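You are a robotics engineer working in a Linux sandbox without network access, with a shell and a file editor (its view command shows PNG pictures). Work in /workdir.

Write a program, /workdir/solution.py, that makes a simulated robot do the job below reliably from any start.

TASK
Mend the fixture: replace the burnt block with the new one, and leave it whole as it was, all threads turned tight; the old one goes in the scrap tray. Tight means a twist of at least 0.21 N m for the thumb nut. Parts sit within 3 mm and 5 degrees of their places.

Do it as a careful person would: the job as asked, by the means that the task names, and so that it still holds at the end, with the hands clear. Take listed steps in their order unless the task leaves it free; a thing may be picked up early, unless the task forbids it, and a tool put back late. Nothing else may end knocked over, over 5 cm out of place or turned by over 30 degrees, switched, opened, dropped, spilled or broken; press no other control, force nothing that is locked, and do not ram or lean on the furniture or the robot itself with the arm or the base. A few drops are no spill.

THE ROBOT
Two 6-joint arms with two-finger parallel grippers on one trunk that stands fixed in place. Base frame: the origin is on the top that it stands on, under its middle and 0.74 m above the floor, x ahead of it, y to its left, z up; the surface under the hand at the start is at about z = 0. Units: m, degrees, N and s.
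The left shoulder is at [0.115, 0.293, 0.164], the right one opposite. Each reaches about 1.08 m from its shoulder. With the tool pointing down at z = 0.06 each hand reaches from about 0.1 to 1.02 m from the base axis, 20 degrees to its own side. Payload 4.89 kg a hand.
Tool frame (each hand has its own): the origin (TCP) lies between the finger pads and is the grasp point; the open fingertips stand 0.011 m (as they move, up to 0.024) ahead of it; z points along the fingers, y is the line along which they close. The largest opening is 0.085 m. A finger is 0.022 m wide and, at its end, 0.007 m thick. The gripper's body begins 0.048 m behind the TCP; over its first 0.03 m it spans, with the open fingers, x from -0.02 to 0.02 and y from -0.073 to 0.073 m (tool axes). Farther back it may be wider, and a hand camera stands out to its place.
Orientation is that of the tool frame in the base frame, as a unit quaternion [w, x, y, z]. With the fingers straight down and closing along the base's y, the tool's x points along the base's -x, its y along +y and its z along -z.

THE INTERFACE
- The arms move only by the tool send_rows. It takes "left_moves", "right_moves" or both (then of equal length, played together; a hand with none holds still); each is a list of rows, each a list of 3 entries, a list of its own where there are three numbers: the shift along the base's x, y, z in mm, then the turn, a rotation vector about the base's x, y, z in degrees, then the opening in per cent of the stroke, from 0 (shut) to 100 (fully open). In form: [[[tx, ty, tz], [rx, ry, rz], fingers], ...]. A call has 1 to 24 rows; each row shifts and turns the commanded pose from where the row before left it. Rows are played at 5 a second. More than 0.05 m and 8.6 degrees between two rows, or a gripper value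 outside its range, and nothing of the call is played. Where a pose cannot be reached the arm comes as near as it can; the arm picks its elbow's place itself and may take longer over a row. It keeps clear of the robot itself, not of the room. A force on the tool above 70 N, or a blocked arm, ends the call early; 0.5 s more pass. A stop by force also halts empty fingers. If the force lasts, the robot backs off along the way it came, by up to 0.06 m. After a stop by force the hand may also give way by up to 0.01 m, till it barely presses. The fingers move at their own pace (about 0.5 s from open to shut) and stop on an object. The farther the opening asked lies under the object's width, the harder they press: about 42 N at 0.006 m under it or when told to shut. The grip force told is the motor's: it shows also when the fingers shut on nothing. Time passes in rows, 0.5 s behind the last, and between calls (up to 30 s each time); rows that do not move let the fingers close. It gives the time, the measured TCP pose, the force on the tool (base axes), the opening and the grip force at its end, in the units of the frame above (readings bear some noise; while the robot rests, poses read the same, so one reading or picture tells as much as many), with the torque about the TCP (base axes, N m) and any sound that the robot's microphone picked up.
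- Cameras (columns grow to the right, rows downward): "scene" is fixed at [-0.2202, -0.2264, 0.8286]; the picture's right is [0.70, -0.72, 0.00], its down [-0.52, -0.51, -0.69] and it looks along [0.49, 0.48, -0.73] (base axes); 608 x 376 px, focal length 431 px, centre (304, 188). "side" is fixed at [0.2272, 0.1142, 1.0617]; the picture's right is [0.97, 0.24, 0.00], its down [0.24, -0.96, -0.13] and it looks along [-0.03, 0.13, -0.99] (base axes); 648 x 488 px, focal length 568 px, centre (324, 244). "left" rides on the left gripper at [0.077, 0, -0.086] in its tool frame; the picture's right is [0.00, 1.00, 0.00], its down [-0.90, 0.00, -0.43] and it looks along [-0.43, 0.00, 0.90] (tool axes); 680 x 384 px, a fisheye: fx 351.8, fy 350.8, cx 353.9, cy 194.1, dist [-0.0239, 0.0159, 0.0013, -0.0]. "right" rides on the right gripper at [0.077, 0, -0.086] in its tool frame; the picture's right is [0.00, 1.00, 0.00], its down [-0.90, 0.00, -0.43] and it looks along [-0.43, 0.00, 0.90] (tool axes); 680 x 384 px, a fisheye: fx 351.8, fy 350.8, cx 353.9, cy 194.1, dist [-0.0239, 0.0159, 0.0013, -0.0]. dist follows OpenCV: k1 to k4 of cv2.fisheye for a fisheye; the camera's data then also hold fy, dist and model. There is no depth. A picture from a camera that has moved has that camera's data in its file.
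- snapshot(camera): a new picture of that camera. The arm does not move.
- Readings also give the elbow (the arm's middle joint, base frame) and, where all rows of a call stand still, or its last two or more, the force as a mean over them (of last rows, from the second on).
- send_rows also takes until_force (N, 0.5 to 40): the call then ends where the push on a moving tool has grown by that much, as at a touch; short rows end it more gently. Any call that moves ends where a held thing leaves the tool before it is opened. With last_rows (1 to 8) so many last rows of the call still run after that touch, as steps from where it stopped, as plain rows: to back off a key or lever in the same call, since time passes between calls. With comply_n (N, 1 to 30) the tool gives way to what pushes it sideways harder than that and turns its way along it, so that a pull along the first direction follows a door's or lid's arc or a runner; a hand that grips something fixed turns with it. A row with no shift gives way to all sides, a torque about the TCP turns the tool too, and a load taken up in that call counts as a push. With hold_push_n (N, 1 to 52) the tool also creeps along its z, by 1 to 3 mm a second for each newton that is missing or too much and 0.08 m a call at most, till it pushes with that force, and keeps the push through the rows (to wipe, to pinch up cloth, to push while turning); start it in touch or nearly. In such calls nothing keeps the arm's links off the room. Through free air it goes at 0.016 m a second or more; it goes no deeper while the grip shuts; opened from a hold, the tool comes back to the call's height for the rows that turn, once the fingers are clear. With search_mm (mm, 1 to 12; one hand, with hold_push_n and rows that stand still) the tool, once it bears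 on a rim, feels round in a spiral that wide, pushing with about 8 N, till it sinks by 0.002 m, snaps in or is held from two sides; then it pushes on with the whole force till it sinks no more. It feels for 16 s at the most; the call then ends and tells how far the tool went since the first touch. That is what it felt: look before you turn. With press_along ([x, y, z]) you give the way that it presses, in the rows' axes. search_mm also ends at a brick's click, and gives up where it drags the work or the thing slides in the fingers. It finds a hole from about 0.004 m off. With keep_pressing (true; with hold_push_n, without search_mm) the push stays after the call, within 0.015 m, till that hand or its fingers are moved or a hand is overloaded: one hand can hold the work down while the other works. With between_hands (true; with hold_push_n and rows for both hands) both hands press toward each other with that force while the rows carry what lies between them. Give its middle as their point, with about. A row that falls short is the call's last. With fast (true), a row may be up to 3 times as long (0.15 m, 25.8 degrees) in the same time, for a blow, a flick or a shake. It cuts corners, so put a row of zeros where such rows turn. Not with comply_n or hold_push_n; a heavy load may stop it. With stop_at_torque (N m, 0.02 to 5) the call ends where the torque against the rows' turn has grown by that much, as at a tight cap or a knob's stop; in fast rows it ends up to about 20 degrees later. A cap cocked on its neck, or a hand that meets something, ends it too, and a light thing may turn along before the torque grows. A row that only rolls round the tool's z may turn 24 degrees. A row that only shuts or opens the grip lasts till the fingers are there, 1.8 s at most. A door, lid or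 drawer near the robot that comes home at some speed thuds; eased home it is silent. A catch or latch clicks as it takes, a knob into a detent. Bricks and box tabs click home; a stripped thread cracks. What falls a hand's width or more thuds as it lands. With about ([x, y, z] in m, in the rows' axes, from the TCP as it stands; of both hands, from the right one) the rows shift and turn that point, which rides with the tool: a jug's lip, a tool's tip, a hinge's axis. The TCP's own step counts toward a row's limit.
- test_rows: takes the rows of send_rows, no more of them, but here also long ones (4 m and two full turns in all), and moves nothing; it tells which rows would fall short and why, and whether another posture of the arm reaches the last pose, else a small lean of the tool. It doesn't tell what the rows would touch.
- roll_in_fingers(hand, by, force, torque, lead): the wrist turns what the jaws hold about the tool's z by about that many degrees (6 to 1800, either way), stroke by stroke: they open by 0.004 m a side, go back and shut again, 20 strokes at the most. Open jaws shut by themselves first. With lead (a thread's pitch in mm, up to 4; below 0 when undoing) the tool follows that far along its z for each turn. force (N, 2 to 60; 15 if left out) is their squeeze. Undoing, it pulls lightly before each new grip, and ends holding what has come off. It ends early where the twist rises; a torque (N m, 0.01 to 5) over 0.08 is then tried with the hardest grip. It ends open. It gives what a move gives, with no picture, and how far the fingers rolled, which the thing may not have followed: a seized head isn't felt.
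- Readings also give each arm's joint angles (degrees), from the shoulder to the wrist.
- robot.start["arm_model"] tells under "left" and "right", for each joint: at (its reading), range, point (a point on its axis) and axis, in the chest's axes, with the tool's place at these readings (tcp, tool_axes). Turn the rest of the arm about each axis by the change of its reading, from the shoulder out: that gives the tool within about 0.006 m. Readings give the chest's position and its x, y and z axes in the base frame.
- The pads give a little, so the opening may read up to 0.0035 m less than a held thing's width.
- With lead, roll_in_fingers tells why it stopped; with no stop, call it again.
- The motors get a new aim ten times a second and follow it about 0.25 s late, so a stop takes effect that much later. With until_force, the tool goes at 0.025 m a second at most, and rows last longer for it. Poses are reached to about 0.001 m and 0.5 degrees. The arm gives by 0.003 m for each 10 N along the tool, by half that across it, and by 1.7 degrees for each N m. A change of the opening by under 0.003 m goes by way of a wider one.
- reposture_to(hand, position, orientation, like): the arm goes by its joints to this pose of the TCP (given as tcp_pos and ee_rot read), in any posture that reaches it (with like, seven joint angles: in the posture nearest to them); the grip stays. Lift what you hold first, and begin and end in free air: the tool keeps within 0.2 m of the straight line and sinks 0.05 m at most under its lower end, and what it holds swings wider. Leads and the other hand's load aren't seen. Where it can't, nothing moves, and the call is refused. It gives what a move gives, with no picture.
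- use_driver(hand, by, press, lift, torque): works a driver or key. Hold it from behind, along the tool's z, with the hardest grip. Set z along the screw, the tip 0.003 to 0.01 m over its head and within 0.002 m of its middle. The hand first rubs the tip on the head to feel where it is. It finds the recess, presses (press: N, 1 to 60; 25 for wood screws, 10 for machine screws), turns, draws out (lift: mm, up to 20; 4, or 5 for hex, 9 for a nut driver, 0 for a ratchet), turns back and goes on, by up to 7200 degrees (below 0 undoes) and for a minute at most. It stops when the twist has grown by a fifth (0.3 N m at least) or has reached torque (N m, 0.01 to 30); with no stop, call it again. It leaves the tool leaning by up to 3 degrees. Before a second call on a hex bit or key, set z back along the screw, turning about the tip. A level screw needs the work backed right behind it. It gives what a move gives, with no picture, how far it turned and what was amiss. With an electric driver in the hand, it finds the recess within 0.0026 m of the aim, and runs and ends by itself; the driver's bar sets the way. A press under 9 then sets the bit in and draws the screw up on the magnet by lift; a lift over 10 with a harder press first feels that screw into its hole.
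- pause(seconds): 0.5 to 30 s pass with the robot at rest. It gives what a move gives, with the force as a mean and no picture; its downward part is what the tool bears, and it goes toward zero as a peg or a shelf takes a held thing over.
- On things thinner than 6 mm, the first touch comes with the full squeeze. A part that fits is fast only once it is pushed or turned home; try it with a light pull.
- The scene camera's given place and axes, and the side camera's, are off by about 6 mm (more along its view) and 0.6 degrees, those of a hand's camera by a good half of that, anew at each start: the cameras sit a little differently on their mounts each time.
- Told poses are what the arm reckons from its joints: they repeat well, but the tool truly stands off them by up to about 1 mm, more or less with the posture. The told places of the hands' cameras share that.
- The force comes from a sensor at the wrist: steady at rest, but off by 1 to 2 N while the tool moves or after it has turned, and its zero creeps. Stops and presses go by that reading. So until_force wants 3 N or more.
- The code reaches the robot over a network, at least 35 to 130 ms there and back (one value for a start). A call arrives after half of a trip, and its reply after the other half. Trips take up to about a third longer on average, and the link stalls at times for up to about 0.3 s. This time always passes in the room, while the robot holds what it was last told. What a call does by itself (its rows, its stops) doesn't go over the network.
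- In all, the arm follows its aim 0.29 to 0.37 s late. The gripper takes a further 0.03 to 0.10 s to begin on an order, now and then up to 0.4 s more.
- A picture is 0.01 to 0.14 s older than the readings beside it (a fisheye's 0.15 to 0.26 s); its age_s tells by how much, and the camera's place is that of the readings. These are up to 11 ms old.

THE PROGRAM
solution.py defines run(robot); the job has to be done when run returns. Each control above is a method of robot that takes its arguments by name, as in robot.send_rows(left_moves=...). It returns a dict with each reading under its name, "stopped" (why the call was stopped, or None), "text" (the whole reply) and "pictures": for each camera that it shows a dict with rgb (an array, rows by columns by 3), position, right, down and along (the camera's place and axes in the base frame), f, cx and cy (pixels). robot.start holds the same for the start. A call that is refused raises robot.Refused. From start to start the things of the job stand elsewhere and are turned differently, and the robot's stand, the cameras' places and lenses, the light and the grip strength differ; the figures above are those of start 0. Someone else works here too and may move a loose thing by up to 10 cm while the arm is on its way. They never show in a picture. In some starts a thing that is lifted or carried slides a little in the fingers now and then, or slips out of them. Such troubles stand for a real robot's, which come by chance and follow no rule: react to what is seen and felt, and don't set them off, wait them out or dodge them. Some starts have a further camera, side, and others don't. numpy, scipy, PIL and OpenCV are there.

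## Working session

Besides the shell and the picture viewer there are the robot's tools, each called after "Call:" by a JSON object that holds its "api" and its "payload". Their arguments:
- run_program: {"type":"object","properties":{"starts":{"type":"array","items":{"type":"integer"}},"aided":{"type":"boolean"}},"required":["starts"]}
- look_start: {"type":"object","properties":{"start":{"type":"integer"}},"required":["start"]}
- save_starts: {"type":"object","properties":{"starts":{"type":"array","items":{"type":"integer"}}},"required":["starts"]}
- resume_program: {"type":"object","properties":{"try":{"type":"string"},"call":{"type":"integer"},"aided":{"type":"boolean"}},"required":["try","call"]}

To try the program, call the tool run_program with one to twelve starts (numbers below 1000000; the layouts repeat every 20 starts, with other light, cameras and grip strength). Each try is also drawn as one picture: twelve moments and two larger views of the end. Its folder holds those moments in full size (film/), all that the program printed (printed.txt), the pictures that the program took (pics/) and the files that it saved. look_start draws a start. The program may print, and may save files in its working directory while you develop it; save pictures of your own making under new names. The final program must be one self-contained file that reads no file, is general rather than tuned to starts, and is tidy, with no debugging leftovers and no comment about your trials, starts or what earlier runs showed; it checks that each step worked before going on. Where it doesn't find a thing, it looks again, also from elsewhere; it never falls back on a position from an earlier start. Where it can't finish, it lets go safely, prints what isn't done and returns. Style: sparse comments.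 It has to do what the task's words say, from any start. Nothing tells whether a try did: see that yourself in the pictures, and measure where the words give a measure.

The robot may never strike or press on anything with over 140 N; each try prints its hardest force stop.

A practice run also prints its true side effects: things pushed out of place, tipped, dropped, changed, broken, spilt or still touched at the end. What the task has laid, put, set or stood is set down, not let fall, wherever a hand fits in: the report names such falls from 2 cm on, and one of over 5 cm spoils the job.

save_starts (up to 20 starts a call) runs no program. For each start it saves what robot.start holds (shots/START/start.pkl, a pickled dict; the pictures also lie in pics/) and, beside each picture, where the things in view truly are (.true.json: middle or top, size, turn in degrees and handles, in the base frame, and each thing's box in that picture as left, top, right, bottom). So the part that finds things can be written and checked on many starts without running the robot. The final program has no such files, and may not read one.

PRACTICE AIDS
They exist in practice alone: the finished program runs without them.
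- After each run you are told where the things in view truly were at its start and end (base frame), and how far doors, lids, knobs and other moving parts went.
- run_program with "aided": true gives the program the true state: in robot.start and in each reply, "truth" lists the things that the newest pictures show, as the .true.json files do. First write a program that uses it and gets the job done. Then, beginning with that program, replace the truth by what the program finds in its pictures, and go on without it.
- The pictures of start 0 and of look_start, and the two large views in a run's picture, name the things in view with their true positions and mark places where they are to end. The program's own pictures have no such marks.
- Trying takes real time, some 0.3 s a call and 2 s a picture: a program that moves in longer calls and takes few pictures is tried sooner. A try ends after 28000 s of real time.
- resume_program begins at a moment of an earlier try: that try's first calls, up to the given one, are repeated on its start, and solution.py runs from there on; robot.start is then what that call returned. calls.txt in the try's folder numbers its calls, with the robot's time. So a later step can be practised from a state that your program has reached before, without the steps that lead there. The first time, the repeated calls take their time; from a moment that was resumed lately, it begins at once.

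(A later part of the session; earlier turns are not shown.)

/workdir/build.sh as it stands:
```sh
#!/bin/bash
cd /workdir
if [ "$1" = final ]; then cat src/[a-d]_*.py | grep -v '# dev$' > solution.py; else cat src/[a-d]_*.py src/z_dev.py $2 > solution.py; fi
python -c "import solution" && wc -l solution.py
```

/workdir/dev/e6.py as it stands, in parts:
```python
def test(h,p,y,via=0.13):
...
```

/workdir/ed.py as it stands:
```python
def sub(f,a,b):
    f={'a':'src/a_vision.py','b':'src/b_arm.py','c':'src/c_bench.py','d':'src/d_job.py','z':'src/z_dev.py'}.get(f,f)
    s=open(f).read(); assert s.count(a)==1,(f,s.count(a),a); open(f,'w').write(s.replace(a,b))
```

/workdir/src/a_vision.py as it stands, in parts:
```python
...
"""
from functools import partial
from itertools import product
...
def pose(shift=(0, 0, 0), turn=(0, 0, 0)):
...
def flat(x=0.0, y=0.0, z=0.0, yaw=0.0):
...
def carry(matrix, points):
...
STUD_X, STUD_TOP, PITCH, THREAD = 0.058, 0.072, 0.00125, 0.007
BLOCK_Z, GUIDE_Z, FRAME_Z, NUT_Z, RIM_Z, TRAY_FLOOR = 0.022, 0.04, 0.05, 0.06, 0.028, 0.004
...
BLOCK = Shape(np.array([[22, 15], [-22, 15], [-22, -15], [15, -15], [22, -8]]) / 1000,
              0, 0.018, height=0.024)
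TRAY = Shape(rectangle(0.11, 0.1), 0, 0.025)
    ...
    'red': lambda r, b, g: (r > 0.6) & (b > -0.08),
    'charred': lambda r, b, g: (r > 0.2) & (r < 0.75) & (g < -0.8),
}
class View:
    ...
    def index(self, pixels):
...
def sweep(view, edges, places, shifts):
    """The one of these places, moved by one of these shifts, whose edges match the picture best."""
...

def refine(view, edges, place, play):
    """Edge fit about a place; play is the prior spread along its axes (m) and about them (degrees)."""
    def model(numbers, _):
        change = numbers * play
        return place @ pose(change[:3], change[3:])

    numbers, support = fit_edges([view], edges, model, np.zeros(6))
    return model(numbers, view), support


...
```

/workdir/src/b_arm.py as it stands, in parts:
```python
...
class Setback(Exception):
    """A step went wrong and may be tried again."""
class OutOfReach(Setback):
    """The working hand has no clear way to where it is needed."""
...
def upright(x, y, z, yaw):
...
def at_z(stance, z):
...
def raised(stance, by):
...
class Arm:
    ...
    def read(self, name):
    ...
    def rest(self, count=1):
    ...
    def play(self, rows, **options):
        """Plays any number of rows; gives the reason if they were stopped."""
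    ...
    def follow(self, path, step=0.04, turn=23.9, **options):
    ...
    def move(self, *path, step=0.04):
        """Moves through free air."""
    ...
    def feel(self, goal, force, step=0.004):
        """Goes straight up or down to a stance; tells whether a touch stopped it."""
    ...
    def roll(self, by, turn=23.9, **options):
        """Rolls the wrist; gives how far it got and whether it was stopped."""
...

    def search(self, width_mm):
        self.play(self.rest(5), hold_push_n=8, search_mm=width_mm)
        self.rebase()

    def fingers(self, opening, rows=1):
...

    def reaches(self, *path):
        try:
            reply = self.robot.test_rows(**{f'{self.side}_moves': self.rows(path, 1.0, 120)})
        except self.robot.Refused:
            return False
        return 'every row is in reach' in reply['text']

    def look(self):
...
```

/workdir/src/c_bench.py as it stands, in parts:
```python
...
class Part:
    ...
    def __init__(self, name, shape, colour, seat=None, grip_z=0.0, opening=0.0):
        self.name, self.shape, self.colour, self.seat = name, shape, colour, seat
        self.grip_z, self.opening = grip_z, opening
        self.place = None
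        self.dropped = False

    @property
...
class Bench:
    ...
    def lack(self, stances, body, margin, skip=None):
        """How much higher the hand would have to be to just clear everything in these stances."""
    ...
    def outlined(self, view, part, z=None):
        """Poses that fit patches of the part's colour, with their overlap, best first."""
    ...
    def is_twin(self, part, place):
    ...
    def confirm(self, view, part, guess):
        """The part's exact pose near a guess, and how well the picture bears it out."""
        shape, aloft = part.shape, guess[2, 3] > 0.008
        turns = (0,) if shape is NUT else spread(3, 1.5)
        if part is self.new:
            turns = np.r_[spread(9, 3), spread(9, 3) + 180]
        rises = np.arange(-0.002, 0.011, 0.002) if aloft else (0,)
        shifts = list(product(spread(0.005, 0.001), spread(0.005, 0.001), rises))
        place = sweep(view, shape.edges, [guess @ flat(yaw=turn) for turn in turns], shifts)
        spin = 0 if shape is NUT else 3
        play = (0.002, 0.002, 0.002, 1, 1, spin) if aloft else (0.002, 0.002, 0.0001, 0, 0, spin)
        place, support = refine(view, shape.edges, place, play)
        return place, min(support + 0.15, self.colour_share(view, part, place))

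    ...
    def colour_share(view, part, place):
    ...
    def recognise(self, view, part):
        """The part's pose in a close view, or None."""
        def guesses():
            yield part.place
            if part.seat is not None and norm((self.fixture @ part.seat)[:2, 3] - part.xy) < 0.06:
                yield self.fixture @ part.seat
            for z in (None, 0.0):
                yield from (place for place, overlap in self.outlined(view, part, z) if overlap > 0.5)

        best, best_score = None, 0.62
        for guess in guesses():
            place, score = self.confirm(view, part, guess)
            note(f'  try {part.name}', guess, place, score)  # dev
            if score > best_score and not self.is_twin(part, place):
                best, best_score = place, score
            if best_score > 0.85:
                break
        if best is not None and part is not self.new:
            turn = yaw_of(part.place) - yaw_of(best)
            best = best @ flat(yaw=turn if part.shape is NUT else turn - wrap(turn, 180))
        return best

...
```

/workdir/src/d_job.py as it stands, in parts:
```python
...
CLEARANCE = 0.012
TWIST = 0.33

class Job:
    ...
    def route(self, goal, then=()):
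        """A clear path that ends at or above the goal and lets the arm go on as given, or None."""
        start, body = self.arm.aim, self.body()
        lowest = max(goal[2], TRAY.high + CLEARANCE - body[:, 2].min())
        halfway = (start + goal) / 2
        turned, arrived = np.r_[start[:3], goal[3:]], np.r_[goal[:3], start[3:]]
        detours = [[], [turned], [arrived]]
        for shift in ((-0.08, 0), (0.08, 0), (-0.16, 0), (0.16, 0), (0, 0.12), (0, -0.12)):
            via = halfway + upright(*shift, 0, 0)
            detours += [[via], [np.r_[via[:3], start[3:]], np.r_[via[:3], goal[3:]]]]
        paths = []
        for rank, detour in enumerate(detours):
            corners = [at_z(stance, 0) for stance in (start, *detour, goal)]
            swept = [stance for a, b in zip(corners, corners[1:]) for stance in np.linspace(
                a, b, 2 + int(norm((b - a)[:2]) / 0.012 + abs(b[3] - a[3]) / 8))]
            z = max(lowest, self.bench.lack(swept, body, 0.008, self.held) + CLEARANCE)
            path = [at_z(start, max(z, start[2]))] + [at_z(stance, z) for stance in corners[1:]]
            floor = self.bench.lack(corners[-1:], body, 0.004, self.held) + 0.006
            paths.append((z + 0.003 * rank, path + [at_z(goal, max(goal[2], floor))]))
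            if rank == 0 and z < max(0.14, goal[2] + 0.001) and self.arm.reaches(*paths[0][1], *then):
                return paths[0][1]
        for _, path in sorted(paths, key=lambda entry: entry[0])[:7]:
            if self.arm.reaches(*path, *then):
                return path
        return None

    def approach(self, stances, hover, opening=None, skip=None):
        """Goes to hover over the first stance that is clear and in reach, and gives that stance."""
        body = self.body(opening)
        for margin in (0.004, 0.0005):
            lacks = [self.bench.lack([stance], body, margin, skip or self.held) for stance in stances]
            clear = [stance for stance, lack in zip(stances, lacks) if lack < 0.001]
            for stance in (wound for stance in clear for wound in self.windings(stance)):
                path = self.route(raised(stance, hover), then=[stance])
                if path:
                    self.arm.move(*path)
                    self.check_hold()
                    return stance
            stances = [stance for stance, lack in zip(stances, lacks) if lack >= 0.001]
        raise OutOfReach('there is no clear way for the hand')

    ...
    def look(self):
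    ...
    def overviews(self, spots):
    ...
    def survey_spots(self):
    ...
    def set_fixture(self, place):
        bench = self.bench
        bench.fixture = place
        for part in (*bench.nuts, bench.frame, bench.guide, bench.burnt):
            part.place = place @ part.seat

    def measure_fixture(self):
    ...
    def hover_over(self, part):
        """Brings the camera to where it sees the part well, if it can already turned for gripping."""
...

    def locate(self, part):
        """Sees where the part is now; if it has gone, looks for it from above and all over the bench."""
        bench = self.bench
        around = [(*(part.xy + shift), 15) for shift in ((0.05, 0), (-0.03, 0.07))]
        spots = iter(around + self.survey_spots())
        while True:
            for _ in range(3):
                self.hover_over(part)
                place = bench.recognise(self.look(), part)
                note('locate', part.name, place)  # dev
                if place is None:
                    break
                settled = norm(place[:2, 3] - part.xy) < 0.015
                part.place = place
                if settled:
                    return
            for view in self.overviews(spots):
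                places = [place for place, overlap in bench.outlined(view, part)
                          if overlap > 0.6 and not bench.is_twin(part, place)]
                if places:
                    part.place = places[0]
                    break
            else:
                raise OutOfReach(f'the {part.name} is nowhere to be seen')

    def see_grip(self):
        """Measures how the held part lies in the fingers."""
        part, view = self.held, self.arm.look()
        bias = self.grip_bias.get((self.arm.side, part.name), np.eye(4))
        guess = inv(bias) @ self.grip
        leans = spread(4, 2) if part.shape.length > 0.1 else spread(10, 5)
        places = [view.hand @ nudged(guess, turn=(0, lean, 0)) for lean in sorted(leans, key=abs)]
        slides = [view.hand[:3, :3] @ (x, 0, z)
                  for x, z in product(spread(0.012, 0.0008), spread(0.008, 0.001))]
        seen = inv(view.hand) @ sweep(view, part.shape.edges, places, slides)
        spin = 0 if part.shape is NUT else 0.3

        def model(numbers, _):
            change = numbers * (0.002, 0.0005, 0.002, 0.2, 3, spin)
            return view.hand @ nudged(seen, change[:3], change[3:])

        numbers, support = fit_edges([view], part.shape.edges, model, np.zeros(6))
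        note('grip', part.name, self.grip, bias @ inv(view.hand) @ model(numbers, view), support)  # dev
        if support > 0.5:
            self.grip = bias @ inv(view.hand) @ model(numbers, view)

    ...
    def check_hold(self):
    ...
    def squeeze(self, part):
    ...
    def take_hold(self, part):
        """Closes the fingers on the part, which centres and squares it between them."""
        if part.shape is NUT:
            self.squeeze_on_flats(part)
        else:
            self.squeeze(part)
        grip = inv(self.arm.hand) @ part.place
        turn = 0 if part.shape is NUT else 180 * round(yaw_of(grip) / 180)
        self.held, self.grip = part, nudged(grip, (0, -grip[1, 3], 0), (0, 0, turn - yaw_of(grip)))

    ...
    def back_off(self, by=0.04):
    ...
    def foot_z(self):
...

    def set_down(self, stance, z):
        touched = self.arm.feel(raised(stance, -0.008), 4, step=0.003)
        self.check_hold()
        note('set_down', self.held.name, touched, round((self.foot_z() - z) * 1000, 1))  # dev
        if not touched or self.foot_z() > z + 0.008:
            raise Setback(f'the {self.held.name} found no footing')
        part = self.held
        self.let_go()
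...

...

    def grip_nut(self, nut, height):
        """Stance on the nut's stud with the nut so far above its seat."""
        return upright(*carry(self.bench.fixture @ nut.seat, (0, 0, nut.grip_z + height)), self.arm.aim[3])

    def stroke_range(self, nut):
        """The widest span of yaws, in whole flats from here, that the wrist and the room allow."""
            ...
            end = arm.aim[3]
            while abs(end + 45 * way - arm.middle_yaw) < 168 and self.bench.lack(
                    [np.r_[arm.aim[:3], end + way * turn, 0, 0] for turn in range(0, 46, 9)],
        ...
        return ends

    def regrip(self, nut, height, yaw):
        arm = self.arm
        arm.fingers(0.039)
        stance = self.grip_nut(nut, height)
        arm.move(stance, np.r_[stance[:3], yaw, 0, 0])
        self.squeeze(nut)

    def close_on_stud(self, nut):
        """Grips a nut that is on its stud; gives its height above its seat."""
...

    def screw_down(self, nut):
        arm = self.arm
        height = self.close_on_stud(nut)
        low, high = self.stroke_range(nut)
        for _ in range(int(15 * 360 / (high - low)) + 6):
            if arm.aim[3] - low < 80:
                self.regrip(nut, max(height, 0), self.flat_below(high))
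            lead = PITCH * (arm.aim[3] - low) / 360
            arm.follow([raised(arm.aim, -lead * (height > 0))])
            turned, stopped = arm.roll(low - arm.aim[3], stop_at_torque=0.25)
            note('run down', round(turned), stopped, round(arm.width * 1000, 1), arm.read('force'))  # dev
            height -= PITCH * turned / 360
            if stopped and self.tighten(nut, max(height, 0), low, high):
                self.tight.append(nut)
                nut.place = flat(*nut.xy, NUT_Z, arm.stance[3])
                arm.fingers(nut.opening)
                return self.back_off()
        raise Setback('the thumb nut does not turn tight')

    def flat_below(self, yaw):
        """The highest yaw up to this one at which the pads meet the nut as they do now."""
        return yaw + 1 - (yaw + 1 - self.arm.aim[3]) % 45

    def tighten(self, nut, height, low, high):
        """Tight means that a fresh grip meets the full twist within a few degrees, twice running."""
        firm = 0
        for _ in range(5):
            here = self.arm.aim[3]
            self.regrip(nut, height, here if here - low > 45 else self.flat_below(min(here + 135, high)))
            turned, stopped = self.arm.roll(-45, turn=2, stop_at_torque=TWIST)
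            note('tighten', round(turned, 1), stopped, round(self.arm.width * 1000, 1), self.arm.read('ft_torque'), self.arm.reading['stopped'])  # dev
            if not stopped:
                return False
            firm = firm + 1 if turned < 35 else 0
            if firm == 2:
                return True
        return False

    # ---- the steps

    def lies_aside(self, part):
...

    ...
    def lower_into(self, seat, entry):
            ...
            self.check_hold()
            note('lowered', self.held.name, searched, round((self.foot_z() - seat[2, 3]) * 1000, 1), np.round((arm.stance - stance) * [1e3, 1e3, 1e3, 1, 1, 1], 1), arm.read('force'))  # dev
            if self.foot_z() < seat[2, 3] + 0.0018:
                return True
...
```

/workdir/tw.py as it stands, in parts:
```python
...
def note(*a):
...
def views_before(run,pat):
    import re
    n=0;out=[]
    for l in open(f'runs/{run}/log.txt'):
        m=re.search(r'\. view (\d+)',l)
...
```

View /workdir/v/m.png

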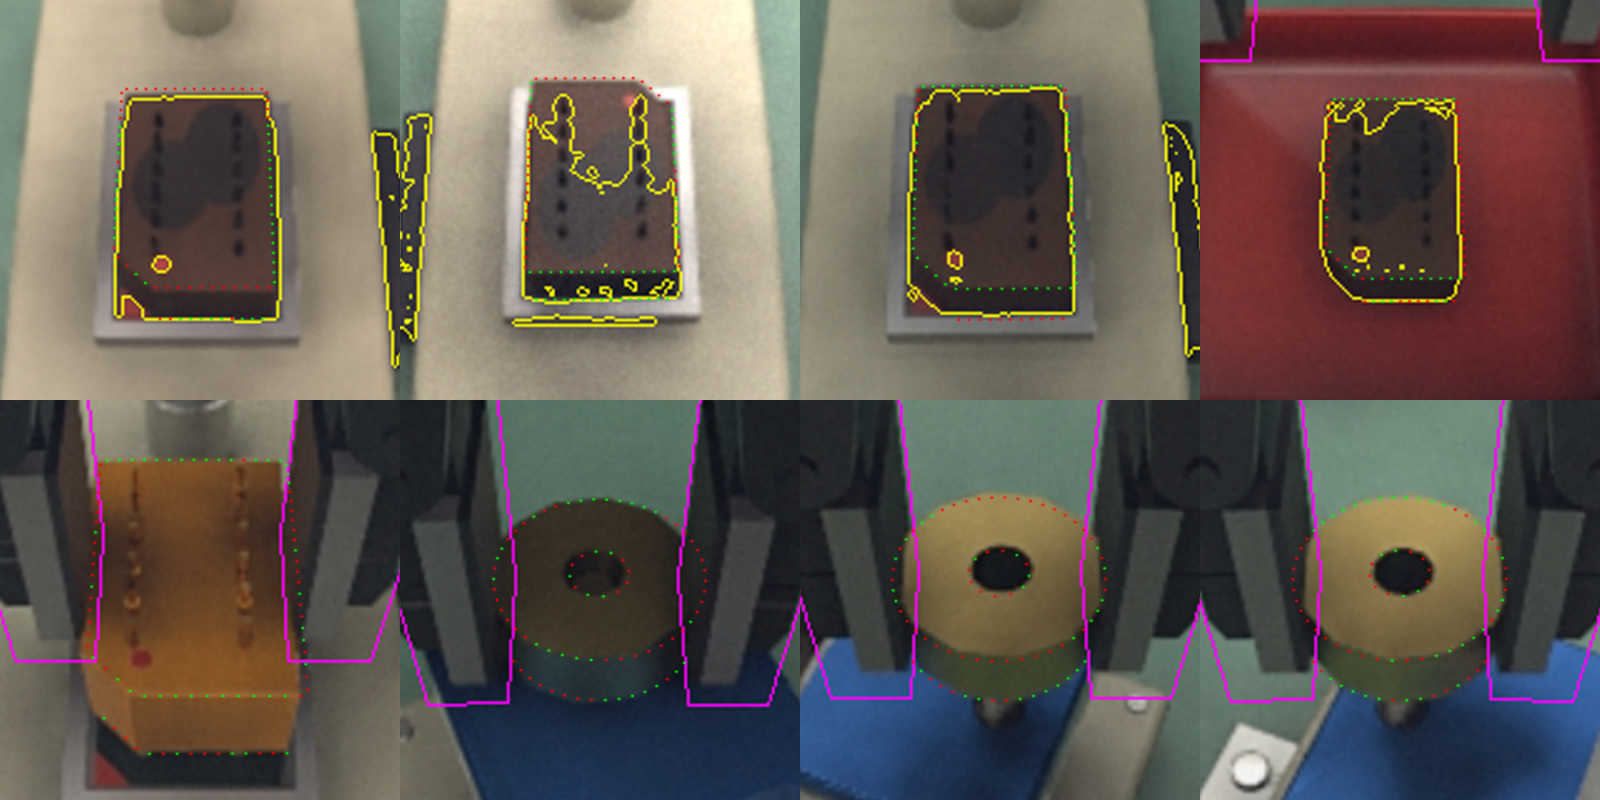

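```bash
cd /workdir && python - <<'E'
from ed import sub
sub('a',"(r > 0.2) & (r < 0.75) & (g < -0.8)","(r > 0.17) & (r < 0.62) & (g < -0.55)")
sub('a',"0, 0.018, height=0.024)","0, 0.018, height=0.024, rounding=0.00015)")
sub('b','''    def reaches(self, *path):
        try:
            reply = self.robot.test_rows(**{f'{self.side}_moves': self.rows(path, 1.0, 120)})
        except self.robot.Refused:
            return False
        return 'every row is in reach' in reply['text']
''','''    def test(self, *path):
        """Whether the whole path is in reach, and whether at least its end is."""
        rows = self.rows(path, 1.0, 120)
        try:
            text = self.robot.test_rows(**{f'{self.side}_moves': rows})['text']
        except self.robot.Refused:
            return False, True
        if 'every row is in reach' in text:
            return True, True
        short = re.findall(r'\\d+', text.split('(')[0])
        return False, str(len(rows)) not in short and 'no clear posture' not in text

    def reaches(self, *path):
        return self.test(*path)[0]
''')
sub('a',"from functools import partial","import re\nfrom functools import partial")
sub('b','''    def search(self, width_mm):''','''    def twist(self, by=0.0):
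        """Rolls a little, comes to rest and gives the torque about the vertical."""
        goal = self.aim + upright(0, 0, 0, by)
        self.play(self.rows([goal], 0.04, 8) + self.rest(2))
        self.aim = goal
        return self.read('ft_torque')[2]

    def search(self, width_mm):''')
s=open('src/d_job.py').read()
a=s.index("        paths = []\n"); b=s.index("    def approach(")
s=s[:a]+'''        floor = self.bench.lack([at_z(goal, 0)], body, 0.004, self.held) + 0.006

        def path_by(detour):
            corners = [at_z(stance, 0) for stance in (start, *detour, goal)]
            swept = [stance for a, b in zip(corners, corners[1:]) for stance in np.linspace(
                a, b, 2 + int(norm((b - a)[:2]) / 0.012 + abs(b[3] - a[3]) / 8))]
            z = max(lowest, self.bench.lack(swept, body, 0.008, self.held) + CLEARANCE)
            across = [at_z(stance, z) for stance in corners[1:]]
            return [at_z(start, max(z, start[2])), *across, at_z(goal, max(goal[2], floor))]

        def paths():
            direct = path_by([])
            low = direct[-2][2] < max(0.14, goal[2] + 0.001)
            if low:
                yield direct
            others = [direct] * (not low) + [path_by(detour) for detour in detours]
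            yield from sorted(others, key=lambda path: round(path[-2][2] / 0.02))[:7]

        for path in paths():
            whole, end = self.arm.test(*path, *then)
            if whole or not end:
                return path if whole else None
        return None

'''+s[b:]
s=s.replace("detours = [[], [turned], [arrived]]","detours = [[turned], [arrived]]")
a=s.index("    def locate(self, part):"); b=s.index("    def see_grip(")
s=s[:a]+'''    def look_closely(self, part):
        for _ in range(3):
            self.hover_over(part)
            place = self.bench.recognise(self.look(), part)
            note('locate', part.name, place)  # dev
            if place is None:
                break
            settled = norm(place[:2, 3] - part.xy) < 0.015
            part.place = place
            if settled:
                return True
        return False

    def locate(self, part):
        """Sees where the part is now; if it has gone, looks for it from above and all over the bench."""
        if self.look_closely(part):
            return
        last, tried = part.place, []
        around = [(*(part.xy + shift), 15) for shift in ((0.05, 0), (-0.03, 0.07))]
        try:
            for view in self.overviews(around + self.survey_spots()):
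                for place, overlap in self.bench.outlined(view, part)[:2]:
                    fresh = all(norm((place - other)[:2, 3]) > 0.02 for other in tried)
                    if overlap > 0.6 and fresh and not self.bench.is_twin(part, place):
                        tried.append(place)
                        part.place = place
                        with suppress(OutOfReach):
                            if self.look_closely(part):
                                last = part.place
                                return
                        part.place = last
        finally:
            part.place = last
        raise OutOfReach(f'the {part.name} is not to be seen within reach')

'''+s[b:]
a=s.index("    def screw_down("); b=s.index("    # ---- the steps")
s=s[:a]+'''    def screw_down(self, nut):
        arm = self.arm
        height = self.close_on_stud(nut)
        low, high = self.stroke_range(nut)
        for _ in range(80):
            if arm.aim[3] - low < 40:
                self.regrip(nut, height, self.flat_below(high))
            near = height < 0.0005
            stroke = min(arm.aim[3] - low, 90 if near else 360 * (height - 0.0002) / PITCH)
            if not near:
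                arm.follow([raised(arm.aim, -PITCH * stroke / 360)])
            turned, stopped = arm.roll(-stroke, 8 if near else 23.9, stop_at_torque=0.18 if near else 0.4)
            note('run down', round(turned), stopped, round(arm.width * 1000, 1), arm.read('force'))  # dev
            height -= PITCH * turned / 360
            if stopped and self.tighten(nut, height, low):
                self.tight.append(nut)
                nut.place = flat(*nut.xy, NUT_Z, arm.stance[3])
                arm.fingers(nut.opening)
                return self.back_off()
            if height < -0.004:
                break
        raise Setback('the thumb nut does not turn tight')

    def flat_below(self, yaw):
        """The highest yaw up to this one at which the pads meet the nut as they do now."""
        return yaw + 2 - (yaw + 2 - self.arm.aim[3]) % 45

    def tighten(self, nut, height, low):
        """Turns in small steps until the nut bears the twist at rest.

        The sensor's zero wanders with the wrist, so the twist counts against the open hand's reading.
        """
        arm = self.arm
        for _ in range(3):
            self.unwind(nut, height, arm.aim[3] + 45 * (arm.aim[3] - low < 45))
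            zero = arm.twist()
            self.squeeze(nut)
            turned = borne = 0
            while turned < 45 and borne < TWIST:
                step = 5 if borne < 0.18 else 2.5
                turned, borne = turned + step, arm.twist(-step) - zero
                note('tighten', turned, borne, round(arm.width * 1000, 1))  # dev
            arm.fingers(0.039)
            borne += zero - arm.twist()
            note('borne', borne)  # dev
            if borne > TWIST - 0.03:
                print(f'A thumb nut bears a twist of {borne:.2f} N m.')
                return True
            if borne < 0.12 and height > 0:
                break
        return False

'''+s[b:]
open('src/d_job.py','w').write(s)
sub('d','''    def regrip(self, nut, height, yaw):
        arm = self.arm
        arm.fingers(0.039)
        stance = self.grip_nut(nut, height)
        arm.move(stance, np.r_[stance[:3], yaw, 0, 0])
        self.squeeze(nut)
''','''    def unwind(self, nut, height, yaw):
        """Opens the fingers round a nut that stands so far above its seat, and rolls to this yaw."""
        middle = carry(self.bench.fixture @ nut.seat, (0, 0, nut.grip_z + max(height, 0)))
        self.arm.fingers(0.039)
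        self.arm.move(upright(*middle, self.arm.aim[3]), upright(*middle, yaw))

    def regrip(self, nut, height, yaw):
        self.unwind(nut, height, yaw)
        self.squeeze(nut)
''')
sub('d','''    def grip_nut(self, nut, height):
        """Stance on the nut's stud with the nut so far above its seat."""
        return upright(*carry(self.bench.fixture @ nut.seat, (0, 0, nut.grip_z + height)), self.arm.aim[3])

''','')
sub('a',"import re\n","import re\nfrom contextlib import suppress\n")
sub('d',"TWIST = 0.33","TWIST = 0.31")
sub('d','''    def set_down(self, stance, z):
        touched = self.arm.feel(raised(stance, -0.008), 4, step=0.003)
        self.check_hold()
''','''    def is_down(self, z, slack):
        """Whether the held part has come down to this height; it may have slid in the fingers."""
        self.check_hold()
        if self.foot_z() > z + slack:
            self.see_grip()
        return self.foot_z() < z + slack

    def set_down(self, stance, z):
        touched = self.arm.feel(raised(stance, -0.008), 4, step=0.003)
''')
sub('d',"if not touched or self.foot_z() > z + 0.008:","if not (self.is_down(z, 0.006) and touched):")
sub('d','''            self.check_hold()
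            note('lowered\'''','''            note('lowered\'''')
sub('d',"if self.foot_z() < seat[2, 3] + 0.0018:","if self.is_down(seat[2, 3], 0.0025):")
sub('d',"< 168 and","< 171 and")
sub('c','''        place = sweep(view, shape.edges, [guess''','''        edges = shape.edges
        if shape is BLOCK and norm((guess - self.fixture)[:2, 3]) < 0.01:
            edges = edges[edges[:, 0, 2] > RIM_Z - BLOCK_Z]
        place = sweep(view, edges, [guess''')
sub('c',"refine(view, shape.edges, place, play)","refine(view, edges, place, play)")
sub('c',"        if part is self.new:\n            turns","        if shape is BLOCK:\n            turns")
sub('c','''        best, best_score = None, 0.62
''','''        if part.untouched and self.colour_share(view, part, self.fixture @ part.seat) > 0.8:
            return self.fixture @ part.seat
        best, best_score = None, 0.62
''')
sub('c',"        self.dropped = False\n","        self.untouched = self.dropped = False\n")
sub('d',"            part.place = place @ part.seat\n","            part.place, part.untouched = place @ part.seat, True\n")
sub('d','''        """Closes the fingers on the part, which centres and squares it between them."""
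''','''        """Closes the fingers on the part, which centres and squares it between them."""
        part.untouched = False
''')
E
./build.sh dev; awk '$1>=299 && $1<=309' runs/009_start4/log.txt | cut -c1-200
```

```text
1570 solution.py
300 . c179 r {'until_force': 20} [339.1 99.8 100.7] j 48.60 -41.20 F [0.6, -0.1, -1.8] Tz 0.02 w 50.00 g 35.00 
300 . view 28
300 grip nest frame [-0.2 0.0 -23.2 y-0.0 t0.3] [-0.1 0.1 -23.6 y-0.1 t0.2] 0.89
303 . c182 r  [209.7 100. 56.2] j 59.60 -30.20 F [0.4, 0.0, -0.2] Tz -0.01 w 31.80 g 0.10 stopped in row 10 (right hand): the held thing left the tool; the commanded pose is now the measured one
304 . c183 r  [209.7 100. 56.2] j 59.60 -30.20 F [0.7, -0.2, -0.4] Tz 0.00 w 68.10 g 0.00 
307 . c184 r {'until_force': 15} [209.6 99.7 96.2] j 59.60 -30.20 F [0.1, 0.2, -0.3] Tz -0.01 w 68.10 g 0.00 
308 . c186 r  [209.6 100.2 70. ] j 59.60 -30.20 F [0.2, 0.5, 0.2] Tz -0.01 w 68.10 g 0.00 
308 . view 29
308 try nest frame [209.6 99.8 0.0 y89.8 t0.0] [215.3 100.3 -0.0 y85.5 t0.0] 0.34
308 try nest frame [240.4 99.6 0.0 y89.1 t0.0] [240.0 99.3 -0.1 y89.6 t0.0] 1.00
308 locate nest frame [240.0 99.3 -0.1 y89.6 t0.0]
```

Call:
{"api": "run_program", "payload": {"starts": [0,1,2,7,8,11,15,16], "aided": true}}

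```text
start 0: the program ran to its end; ended at 827 s after 509 calls; force stops 0; side effects: none; picture: runs/010_start0/film.png
truly, at the start (base frame, m): new block middle [0.131, 0.152, 0.012], turned 180.0 degrees; guide plate middle [0.24, 0.1, 0.045], turned -90.0 degrees; nest frame middle [0.24, 0.1, 0.055], turned -90.0 degrees; thumb nut middle [0.24, 0.158, 0.068], turned -90.0 degrees; thumb nut middle [0.24, 0.042, 0.068], turned -90.0 degrees; burnt block middle [0.24, 0.1, 0.034], turned -90.0 degrees; head scrap top [0.146, -0.023, 0.004], turned 5.0 degrees; fixture leaflet middle [0.523, 0.104, 0.133], turned -108.0 degrees
truly, at the end (base frame, m): new block middle [0.24, 0.1, 0.034], turned -90.0 degrees; guide plate middle [0.24, 0.1, 0.045], turned -90.0 degrees; nest frame middle [0.239, 0.1, 0.055], turned -90.0 degrees; thumb nut middle [0.24, 0.158, 0.068], turned -136.0 degrees; thumb nut middle [0.24, 0.042, 0.068], turned -92.0 degrees; burnt block middle [0.144, -0.023, 0.016], turned -130.0 degrees; head scrap top [0.146, -0.023, 0.004], turned 5.0 degrees
A thumb nut bears a twist of 0.33 N m.
Setback with the thumb nut: the thumb nut does not go into its seat
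A thumb nut bears a twist of 0.32 N m.
The fixture is mended and the burnt block lies in the scrap tray.

start 1: the program ran to its end; ended at 744 s after 459 calls; force stops 0; side effects: none; picture: runs/010_start1/film.png
truly, at the start (base frame, m): new block middle [0.311, -0.014, 0.012], turned 54.0 degrees; guide plate middle [0.29, 0.15, 0.045], turned -90.0 degrees; nest frame middle [0.29, 0.15, 0.055], turned -90.0 degrees; thumb nut middle [0.29, 0.208, 0.068], turned -90.0 degrees; thumb nut middle [0.29, 0.092, 0.068], turned -90.0 degrees; burnt block middle [0.29, 0.15, 0.034], turned -90.0 degrees; head scrap top [0.217, -0.173, 0.004], turned 166.0 degrees; fixture leaflet middle [0.53, 0.053, 0.133], turned -104.0 degrees; scrap tray middle [0.217, -0.173, 0.013], turned 166.0 degrees
truly, at the end (base frame, m): new block middle [0.29, 0.15, 0.034], turned -90.0 degrees; guide plate middle [0.29, 0.151, 0.045], turned -90.0 degrees; nest frame middle [0.289, 0.149, 0.055], turned -90.0 degrees; thumb nut middle [0.29, 0.208, 0.068], turned -138.0 degrees; thumb nut middle [0.29, 0.092, 0.068], turned -93.0 degrees; burnt block middle [0.217, -0.171, 0.016], turned -149.0 degrees; head scrap top [0.217, -0.173, 0.004], turned 166.0 degrees
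A thumb nut bears a twist of 0.34 N m.
A thumb nut bears a twist of 0.33 N m.
The fixture is mended and the burnt block lies in the scrap tray.

start 2: the program ran to its end; ended at 811 s after 536 calls; force stops 0; side effects: none; picture: runs/010_start2/film.png
truly, at the start (base frame, m): new block middle [0.485, 0.116, 0.012], turned -101.0 degrees; guide plate middle [0.34, 0.15, 0.045], turned -90.0 degrees; nest frame middle [0.34, 0.15, 0.055], turned -90.0 degrees; thumb nut middle [0.34, 0.208, 0.068], turned -90.0 degrees; thumb nut middle [0.34, 0.092, 0.068], turned -90.0 degrees; burnt block middle [0.34, 0.15, 0.034], turned -90.0 degrees; head scrap top [0.247, -0.082, 0.004], turned 123.0 degrees; fixture leaflet middle [0.671, 0.1, 0.133], turned -87.0 degrees; scrap tray middle [0.247, -0.082, 0.013], turned 123.0 degrees
truly, at the end (base frame, m): new block middle [0.34, 0.15, 0.034], turned -90.0 degrees; guide plate middle [0.34, 0.149, 0.045], turned -90.0 degrees; nest frame middle [0.34, 0.149, 0.055], turned -90.0 degrees; thumb nut middle [0.34, 0.208, 0.068], turned -137.0 degrees; thumb nut middle [0.34, 0.092, 0.068], turned -90.0 degrees; burnt block middle [0.248, -0.081, 0.016], turned -147.0 degrees; head scrap top [0.247, -0.082, 0.004], turned 123.0 degrees
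Setback with the new block: the new block does not go into its seat
A thumb nut bears a twist of 0.34 N m.
Setback with the thumb nut: stopped in row 8 (right hand): the held thing left the tool; the commanded pose is now the measured one
A thumb nut bears a twist of 0.40 N m.
The fixture is mended and the burnt block lies in the scrap tray.

start 7: the program ran to its end; ended at 843 s after 556 calls; force stops 0; side effects: none; picture: runs/010_start7/film.png
truly, at the start (base frame, m): new block middle [0.185, -0.046, 0.012], turned -37.0 degrees; guide plate middle [0.29, 0.0, 0.045], turned -90.0 degrees; nest frame middle [0.29, 0.0, 0.055], turned -90.0 degrees; thumb nut middle [0.29, 0.058, 0.068], turned -90.0 degrees; thumb nut middle [0.29, -0.058, 0.068], turned -90.0 degrees; burnt block middle [0.29, 0.0, 0.034], turned -90.0 degrees; head scrap top [0.202, -0.291, 0.004], turned 74.0 degrees; fixture leaflet middle [0.499, 0.04, 0.133], turned -98.0 degrees
truly, at the end (base frame, m): new block middle [0.29, 0.0, 0.034], turned -89.0 degrees; guide plate middle [0.289, 0.0, 0.045], turned -90.0 degrees; nest frame middle [0.29, 0.0, 0.055], turned -90.0 degrees; thumb nut middle [0.29, 0.058, 0.068], turned -87.0 degrees; thumb nut middle [0.29, -0.058, 0.068], turned -48.0 degrees; burnt block middle [0.206, -0.291, 0.016], turned -61.0 degrees; head scrap top [0.202, -0.291, 0.004], turned 74.0 degrees
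Setback with the burnt block: the scrap tray is out of reach of this hand
Setback with the burnt block: the scrap tray is out of reach of this hand
Setback with the burnt block: the scrap tray is out of reach of this hand
A thumb nut bears a twist of 0.33 N m.
A thumb nut bears a twist of 0.40 N m.
The fixture is mended and the burnt block lies in the scrap tray.

start 8: the program ran to its end; ended at 818 s after 524 calls; force stops 0; side effects: none; picture: runs/010_start8/film.png
truly, at the start (base frame, m): new block middle [0.393, 0.171, 0.012], turned 177.0 degrees; guide plate middle [0.29, 0.1, 0.045], turned -90.0 degrees; nest frame middle [0.29, 0.1, 0.055], turned -90.0 degrees; thumb nut middle [0.29, 0.158, 0.068], turned -90.0 degrees; thumb nut middle [0.29, 0.042, 0.068], turned -90.0 degrees; burnt block middle [0.29, 0.1, 0.034], turned -90.0 degrees; head scrap top [0.211, -0.073, 0.004], turned 132.0 degrees; fixture leaflet middle [0.552, 0.185, 0.133], turned -89.0 degrees
truly, at the end (base frame, m): new block middle [0.29, 0.1, 0.034], turned -90.0 degrees; guide plate middle [0.291, 0.1, 0.045], turned -90.0 degrees; nest frame middle [0.29, 0.101, 0.055], turned -90.0 degrees; thumb nut middle [0.29, 0.158, 0.068], turned -140.0 degrees; thumb nut middle [0.29, 0.042, 0.068], turned -90.0 degrees; burnt block middle [0.21, -0.074, 0.016], turned -137.0 degrees; head scrap top [0.211, -0.073, 0.004], turned 132.0 degrees; fixture leaflet middle [0.552, 0.185, 0.133], turned -89.0 degrees
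Setback with the new block: the new block does not go into its seat
A thumb nut bears a twist of 0.50 N m.
A thumb nut bears a twist of 0.43 N m.
The fixture is mended and the burnt block lies in the scrap tray.

start 11: the program ran to its end; ended at 740 s after 495 calls; force stops 0; side effects: none; picture: runs/010_start11/film.png
truly, at the start (base frame, m): new block middle [0.264, 0.038, 0.012], turned -168.0 degrees; guide plate middle [0.34, 0.05, 0.045], turned -90.0 degrees; nest frame middle [0.34, 0.05, 0.055], turned -90.0 degrees; thumb nut middle [0.34, 0.108, 0.068], turned -90.0 degrees; thumb nut middle [0.34, -0.008, 0.068], turned -90.0 degrees; burnt block middle [0.34, 0.05, 0.034], turned -90.0 degrees; head scrap top [0.292, -0.138, 0.004], turned 155.0 degrees; fixture leaflet middle [0.579, 0.018, 0.133], turned -70.0 degrees; scrap tray middle [0.292, -0.138, 0.013], turned 155.0 degrees
truly, at the end (base frame, m): new block middle [0.34, 0.05, 0.034], turned -90.0 degrees; guide plate middle [0.339, 0.051, 0.045], turned -90.0 degrees; nest frame middle [0.339, 0.05, 0.055], turned -90.0 degrees; thumb nut middle [0.34, 0.108, 0.068], turned -89.0 degrees; thumb nut middle [0.34, -0.008, 0.068], turned -87.0 degrees; burnt block middle [0.292, -0.135, 0.016], turned -160.0 degrees; head scrap top [0.292, -0.138, 0.004], turned 155.0 degrees
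A thumb nut bears a twist of 0.39 N m.
A thumb nut bears a twist of 0.29 N m.
The fixture is mended and the burnt block lies in the scrap tray.

start 15: the program ran to its end; ended at 459 s after 541 calls; force stops 0; side effects: none; picture: runs/010_start15/film.png
truly, at the start (base frame, m): new block middle [0.164, -0.141, 0.012], turned 74.0 degrees; guide plate middle [0.24, 0.0, 0.045], turned -90.0 degrees; nest frame middle [0.24, 0.0, 0.055], turned -90.0 degrees; thumb nut middle [0.24, 0.058, 0.068], turned -90.0 degrees; thumb nut middle [0.24, -0.058, 0.068], turned -90.0 degrees; burnt block middle [0.24, 0.0, 0.034], turned -90.0 degrees; head scrap top [0.168, -0.277, 0.004], turned -116.0 degrees; fixture leaflet middle [0.49, -0.075, 0.133], turned -101.0 degrees
truly, at the end (base frame, m): new block middle [0.164, -0.141, 0.012], turned 74.0 degrees; guide plate middle [0.205, 0.194, 0.005], turned -90.0 degrees; nest frame middle [0.152, -0.001, 0.005], turned -90.0 degrees; thumb nut middle [0.285, 0.134, 0.008], turned -103.0 degrees; thumb nut middle [0.273, -0.145, 0.008], turned -23.0 degrees; burnt block middle [0.169, -0.277, 0.016], turned -72.0 degrees; head scrap top [0.168, -0.277, 0.004], turned -116.0 degrees; scrap tray middle [0.168, -0.277, 0.013], turned -116.0 degrees; fixture leaflet middle [0.49, -0.075, 0.133], turned -101.0 degrees
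Setback with the nest frame: stopped in row 9 (right hand): the held thing left the tool; the commanded pose is now the measured one
Setback with the burnt block: the scrap tray is out of reach of this hand
Setback with the burnt block: the scrap tray is out of reach of this hand
Setback with the burnt block: the scrap tray is out of reach of this hand
Setback with the burnt block: the burnt block is not to be seen within reach
Setback in changing hands: the right hand cannot be parked
Setback with the burnt block: the burnt block is not to be seen within reach
Setback in changing hands: the right hand cannot be parked
Setback with the burnt block: there is no clear way for the hand
Setback in changing hands: the right hand cannot be parked
Setback with the burnt block: there is no clear way for the hand
Setback in changing hands: the right hand cannot be parked
Setback with the burnt block: there is no clear way for the hand
Setback in changing hands: the right hand cannot be parked
Setback with the burnt block: there is no clear way for the hand
Setback in changing hands: the right hand cannot be parked
Stopped: burnt block: there is no clear way for the hand. Not done: scrap the burnt block; find the pocket's key; fit the new block; fit the guide plate; fit the nest frame; tighten a thumb nut; tighten a thumb nut; check the fixture.
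Setback in clearing the hands: the right hand cannot be parked
Setback in clearing the hands: the left hand cannot be parked

start 16: the program ran to its end; ended at 882 s after 569 calls; force stops 0; side effects: none; picture: runs/010_start16/film.png
truly, at the start (base frame, m): new block middle [0.152, 0.053, 0.012], turned 170.0 degrees; guide plate middle [0.29, 0.15, 0.045], turned -90.0 degrees; nest frame middle [0.29, 0.15, 0.055], turned -90.0 degrees; thumb nut middle [0.29, 0.208, 0.068], turned -90.0 degrees; thumb nut middle [0.29, 0.092, 0.068], turned -90.0 degrees; burnt block middle [0.29, 0.15, 0.034], turned -90.0 degrees; head scrap top [0.334, -0.105, 0.004], turned -103.0 degrees; fixture leaflet middle [0.492, 0.28, 0.133], turned -85.0 degrees; scrap tray middle [0.334, -0.105, 0.013], turned -103.0 degrees
truly, at the end (base frame, m): new block middle [0.29, 0.15, 0.034], turned -90.0 degrees; guide plate middle [0.29, 0.151, 0.045], turned -90.0 degrees; nest frame middle [0.289, 0.151, 0.055], turned -90.0 degrees; thumb nut middle [0.387, 0.305, 0.012], turned 113.0 degrees; thumb nut middle [0.25, 0.019, 0.008], turned -61.0 degrees; burnt block middle [0.335, -0.103, 0.016], turned -148.0 degrees; head scrap top [0.334, -0.105, 0.004], turned -103.0 degrees; fixture leaflet middle [0.493, 0.28, 0.133], turned -86.0 degrees
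Setback with the new block: the arm fell short
Setback with the new block: the new block does not go into its seat
Setback with the new block: the new block does not go into its seat
Setback with the thumb nut: stopped in row 8 (right hand): the held thing left the tool; the commanded pose is now the measured one
Setback with the thumb nut: there is no clear way for the hand
Setback with the thumb nut: there is no clear way for the hand
Setback with the thumb nut: there is no clear way for the hand
Setback with the thumb nut: there is no clear way for the hand
Setback with the thumb nut: there is no clear way for the hand
Setback with the thumb nut: there is no clear way for the hand
Setback with the thumb nut: there is no clear way for the hand
Setback with the thumb nut: there is no clear way for the hand
Setback with the thumb nut: there is no clear way for the hand
Stopped: thumb nut: there is no clear way for the hand. Not done: tighten a thumb nut; tighten a thumb nut; check the fixture.
```

```bash
cd /workdir; cat > lg.sh <<'E'
#!/bin/bash
# lg.sh run t0 t1 [all]
awk -v a=$2 -v b=$3 '$1>=a && $1<=b' /workdir/runs/$1/log.txt | { if [ -z "$4" ]; then grep -v '^[0-9]* \. [cn]'; else cat; fi; } | sed "s/hand would fall short//; s/no clear posture reaches the last pose from here/NOPOST/; s/; the commanded pose.*//; s/stopped in row//; s/until_force/uf/; s/the arm would//" | cut -c1-${5:-170}
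E
chmod +x lg.sh; grep -h -B1 'left the tool' runs/010_*/log.txt | grep 'left the' | cut -c1-70; grep -H 'EXTRA' runs/010_*/log.txt | cut -c1-160 | head -5; grep -E 'lowered new|grip new' runs/010_start{2,8}/log.txt | cut -c10-150 | awk 'NR<8 || NR>17 && NR<27'; grep -E 'lowered thumb|grip thumb' runs/010_start0/log.txt | cut -c1-150 | head -12; grep -h 'leaflet' runs/010_*/log.txt
```

```text
305 . c182 r  [139.5 -0.2 53. ] j 60.90 -29.00 F [-0.5, 0.1, -0.6] Tz 
738 . c465 r  [288.9 207. 111. ] j 58.20 13.00 F [0.1, -0.3, 0.0] Tz 0
649 . c432 r  [334.3 87.7 110.4] j 48.20 2.90 F [0.1, 0.1, 0.4] Tz -0.
runs/010_start0/log.txt:391 EXTRA ['the right tool went since the first touch: [-0.0009, 0.0016, -0.0048]']
runs/010_start0/log.txt:447 EXTRA ['the right tool went since the first touch: [-0.0006, -0.0005, -0.006]']
runs/010_start0/log.txt:481 EXTRA ['the right tool went since the first touch: [-0.0025, -0.0035, -0.0048]']
runs/010_start0/log.txt:498 EXTRA ['the right tool went since the first touch: [-0.0025, -0.0032, -0.0048]']
runs/010_start0/log.txt:633 EXTRA ['the right tool went since the first touch: [-0.0021, -0.0025, -0.005]']
start2/log.txt:358 grip new block [-0.5 0.0 -32.6 y-180.0 t0.2] [-8.2 -0.2 -25.6 y180.0 t8.8] 0.66
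start2/log.txt:361 lowered new block False 16.90 [-0.3 0.7 17. 0.2 -0.3 -0.6] [0.4, 0.5, 1.9]
start2/log.txt:361 grip new block [-8.2 -0.2 -25.6 y180.0 t8.8] [-0.6 -0.1 -31.8 y180.0 t19.1] 0.79
start2/log.txt:379 lowered new block True 9.50 [-3.5 1.2 16.9 -0.3 -0.4 -0.3] [0.1, 0.4, 2.0]
start2/log.txt:379 grip new block [-0.6 -0.1 -31.8 y180.0 t19.1] [-0.5 -0.0 -31.6 y180.0 t19.0] 0.89
start2/log.txt:381 grip new block [-0.5 -0.0 -31.6 y180.0 t19.0] [4.5 0.2 -34.3 y180.0 t28.7] 0.82
start2/log.txt:384 lowered new block False 6.50 [-0.1 0.1 6.5 0.1 0.2 -0.2] [0.6, -0.2, 0.8]
start2/log.txt:411 grip new block [4.7 0.3 -34.3 y180.0 t29.0] [5.3 0.2 -32.3 y179.9 t38.9] 0.74
start2/log.txt:421 lowered new block True 7.80 [ -0.4 -13.5 6.5 0.1 -0.2 -0.6] [1.3, 1.0, 0.6]
start2/log.txt:421 grip new block [5.3 0.2 -32.3 y179.9 t38.9] [7.4 0.6 -33.7 y179.9 t38.9] 0.79
start2/log.txt:426 grip new block [7.4 0.6 -33.7 y179.9 t38.9] [4.7 0.6 -34.4 y179.9 t29.1] 0.78
start2/log.txt:431 grip new block [4.7 0.6 -34.4 y179.9 t29.1] [4.6 0.5 -34.4 y179.9 t28.9] 0.89
start2/log.txt:447 grip new block [0.1 0.0 -32.5 y180.0 t0.3] [0.5 0.1 -32.6 y-179.9 t1.3] 0.98
start2/log.txt:451 lowered new block False 5.00 [ 0.3 0.3 5. -0.3 0.2 0. ] [0.6, -0.6, 0.6]
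start2/log.txt:451 grip new block [0.5 0.1 -32.6 y-179.9 t1.3] [0.7 0.3 -32.6 y-179.9 t1.4] 0.94
start2/log.txt:460 lowered new block True 0.10 [ 0.5 -0.6 0.1 0.5 0.7 -0.2] [-0.5, 0.2, 1.3]
92 grip thumb nut [-1.3 0.0 -27.7 y0.0 t0.3] [-0.2 0.6 -28.9 y0.0 t0.3] 0.71
172 grip thumb nut [1.0 -0.4 -28.0 y0.0 t0.5] [-0.1 -1.5 -25.6 y0.0 t0.2] 0.84
277 grip thumb nut [1.2 -0.3 -28.0 y-0.0 t0.5] [-0.7 -1.3 -25.1 y0.0 t0.4] 0.91
465 grip thumb nut [0.3 0.0 -27.0 y0.0 t0.2] [-4.5 0.2 -22.8 y-0.0 t3.5] 0.85
468 lowered thumb nut False 9.30 [-0.3 0.2 9.3 -0. -0.1 -0. ] [0.2, 0.3, 0.6]
468 grip thumb nut [-4.5 0.2 -22.8 y-0.0 t3.5] [-2.4 -0.1 -24.9 y0.0 t1.9] 0.85
482 lowered thumb nut True 2.70 [-2.8 -3.2 4.7 -0. -0.5 -0.2] [0.7, -0.1, 1.0]
482 grip thumb nut [-2.4 -0.1 -24.9 y0.0 t1.9] [-4.3 -0.2 -23.5 y0.0 t6.7] 0.94
484 grip thumb nut [-4.3 -0.2 -23.5 y0.0 t6.7] [-4.4 0.2 -23.4 y0.0 t6.5] 0.80
487 lowered thumb nut False 8.50 [-0. 0.1 8.6 -0.2 -0.2 -0.4] [-0.2, 0.2, 0.0]
487 grip thumb nut [-4.4 0.2 -23.4 y0.0 t6.5] [-2.8 -0.1 -25.0 y0.0 t5.6] 0.84
500 lowered thumb nut True 2.20 [-2.2 -3. 3.6 -0.1 -0.3 0.2] [0.3, 0.6, 0.7]
14 leaflet [428.5 129.9 0.0 y-18.2 t0.0] 0.93
14 leaflet [439.1 73.7 0.0 y-14.1 t0.0] 0.95
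13 leaflet [496.3 -12.6 0.0 y19.8 t0.0] 0.86
14 leaflet [401.2 -55.9 0.0 y-10.6 t0.0] 0.90
14 leaflet [396.3 269.3 0.0 y4.4 t0.0] 0.89
14 leaflet [638.2 97.9 0.0 y1.6 t0.0] 0.83
12 leaflet [410.1 55.4 0.0 y-8.3 t0.0] 0.93
15 leaflet [410.0 53.6 0.0 y-7.9 t0.0] 0.93
19 leaflet [409.5 53.7 0.0 y-7.8 t0.0] 0.94
23 leaflet [409.2 53.8 0.0 y-7.5 t0.0] 0.94
30 leaflet [409.6 53.8 0.0 y-7.7 t0.0] 0.93
34 leaflet [408.8 54.2 0.0 y-8.1 t0.0] 0.93
38 leaflet [408.7 53.8 0.0 y-8.1 t0.0] 0.94
42 leaflet [408.4 53.4 0.0 y-8.0 t0.0] 0.93
45 leaflet [408.5 52.7 0.0 y-7.8 t0.0] 0.94
13 leaflet [456.9 180.2 0.0 y1.3 t0.0] 0.94
```

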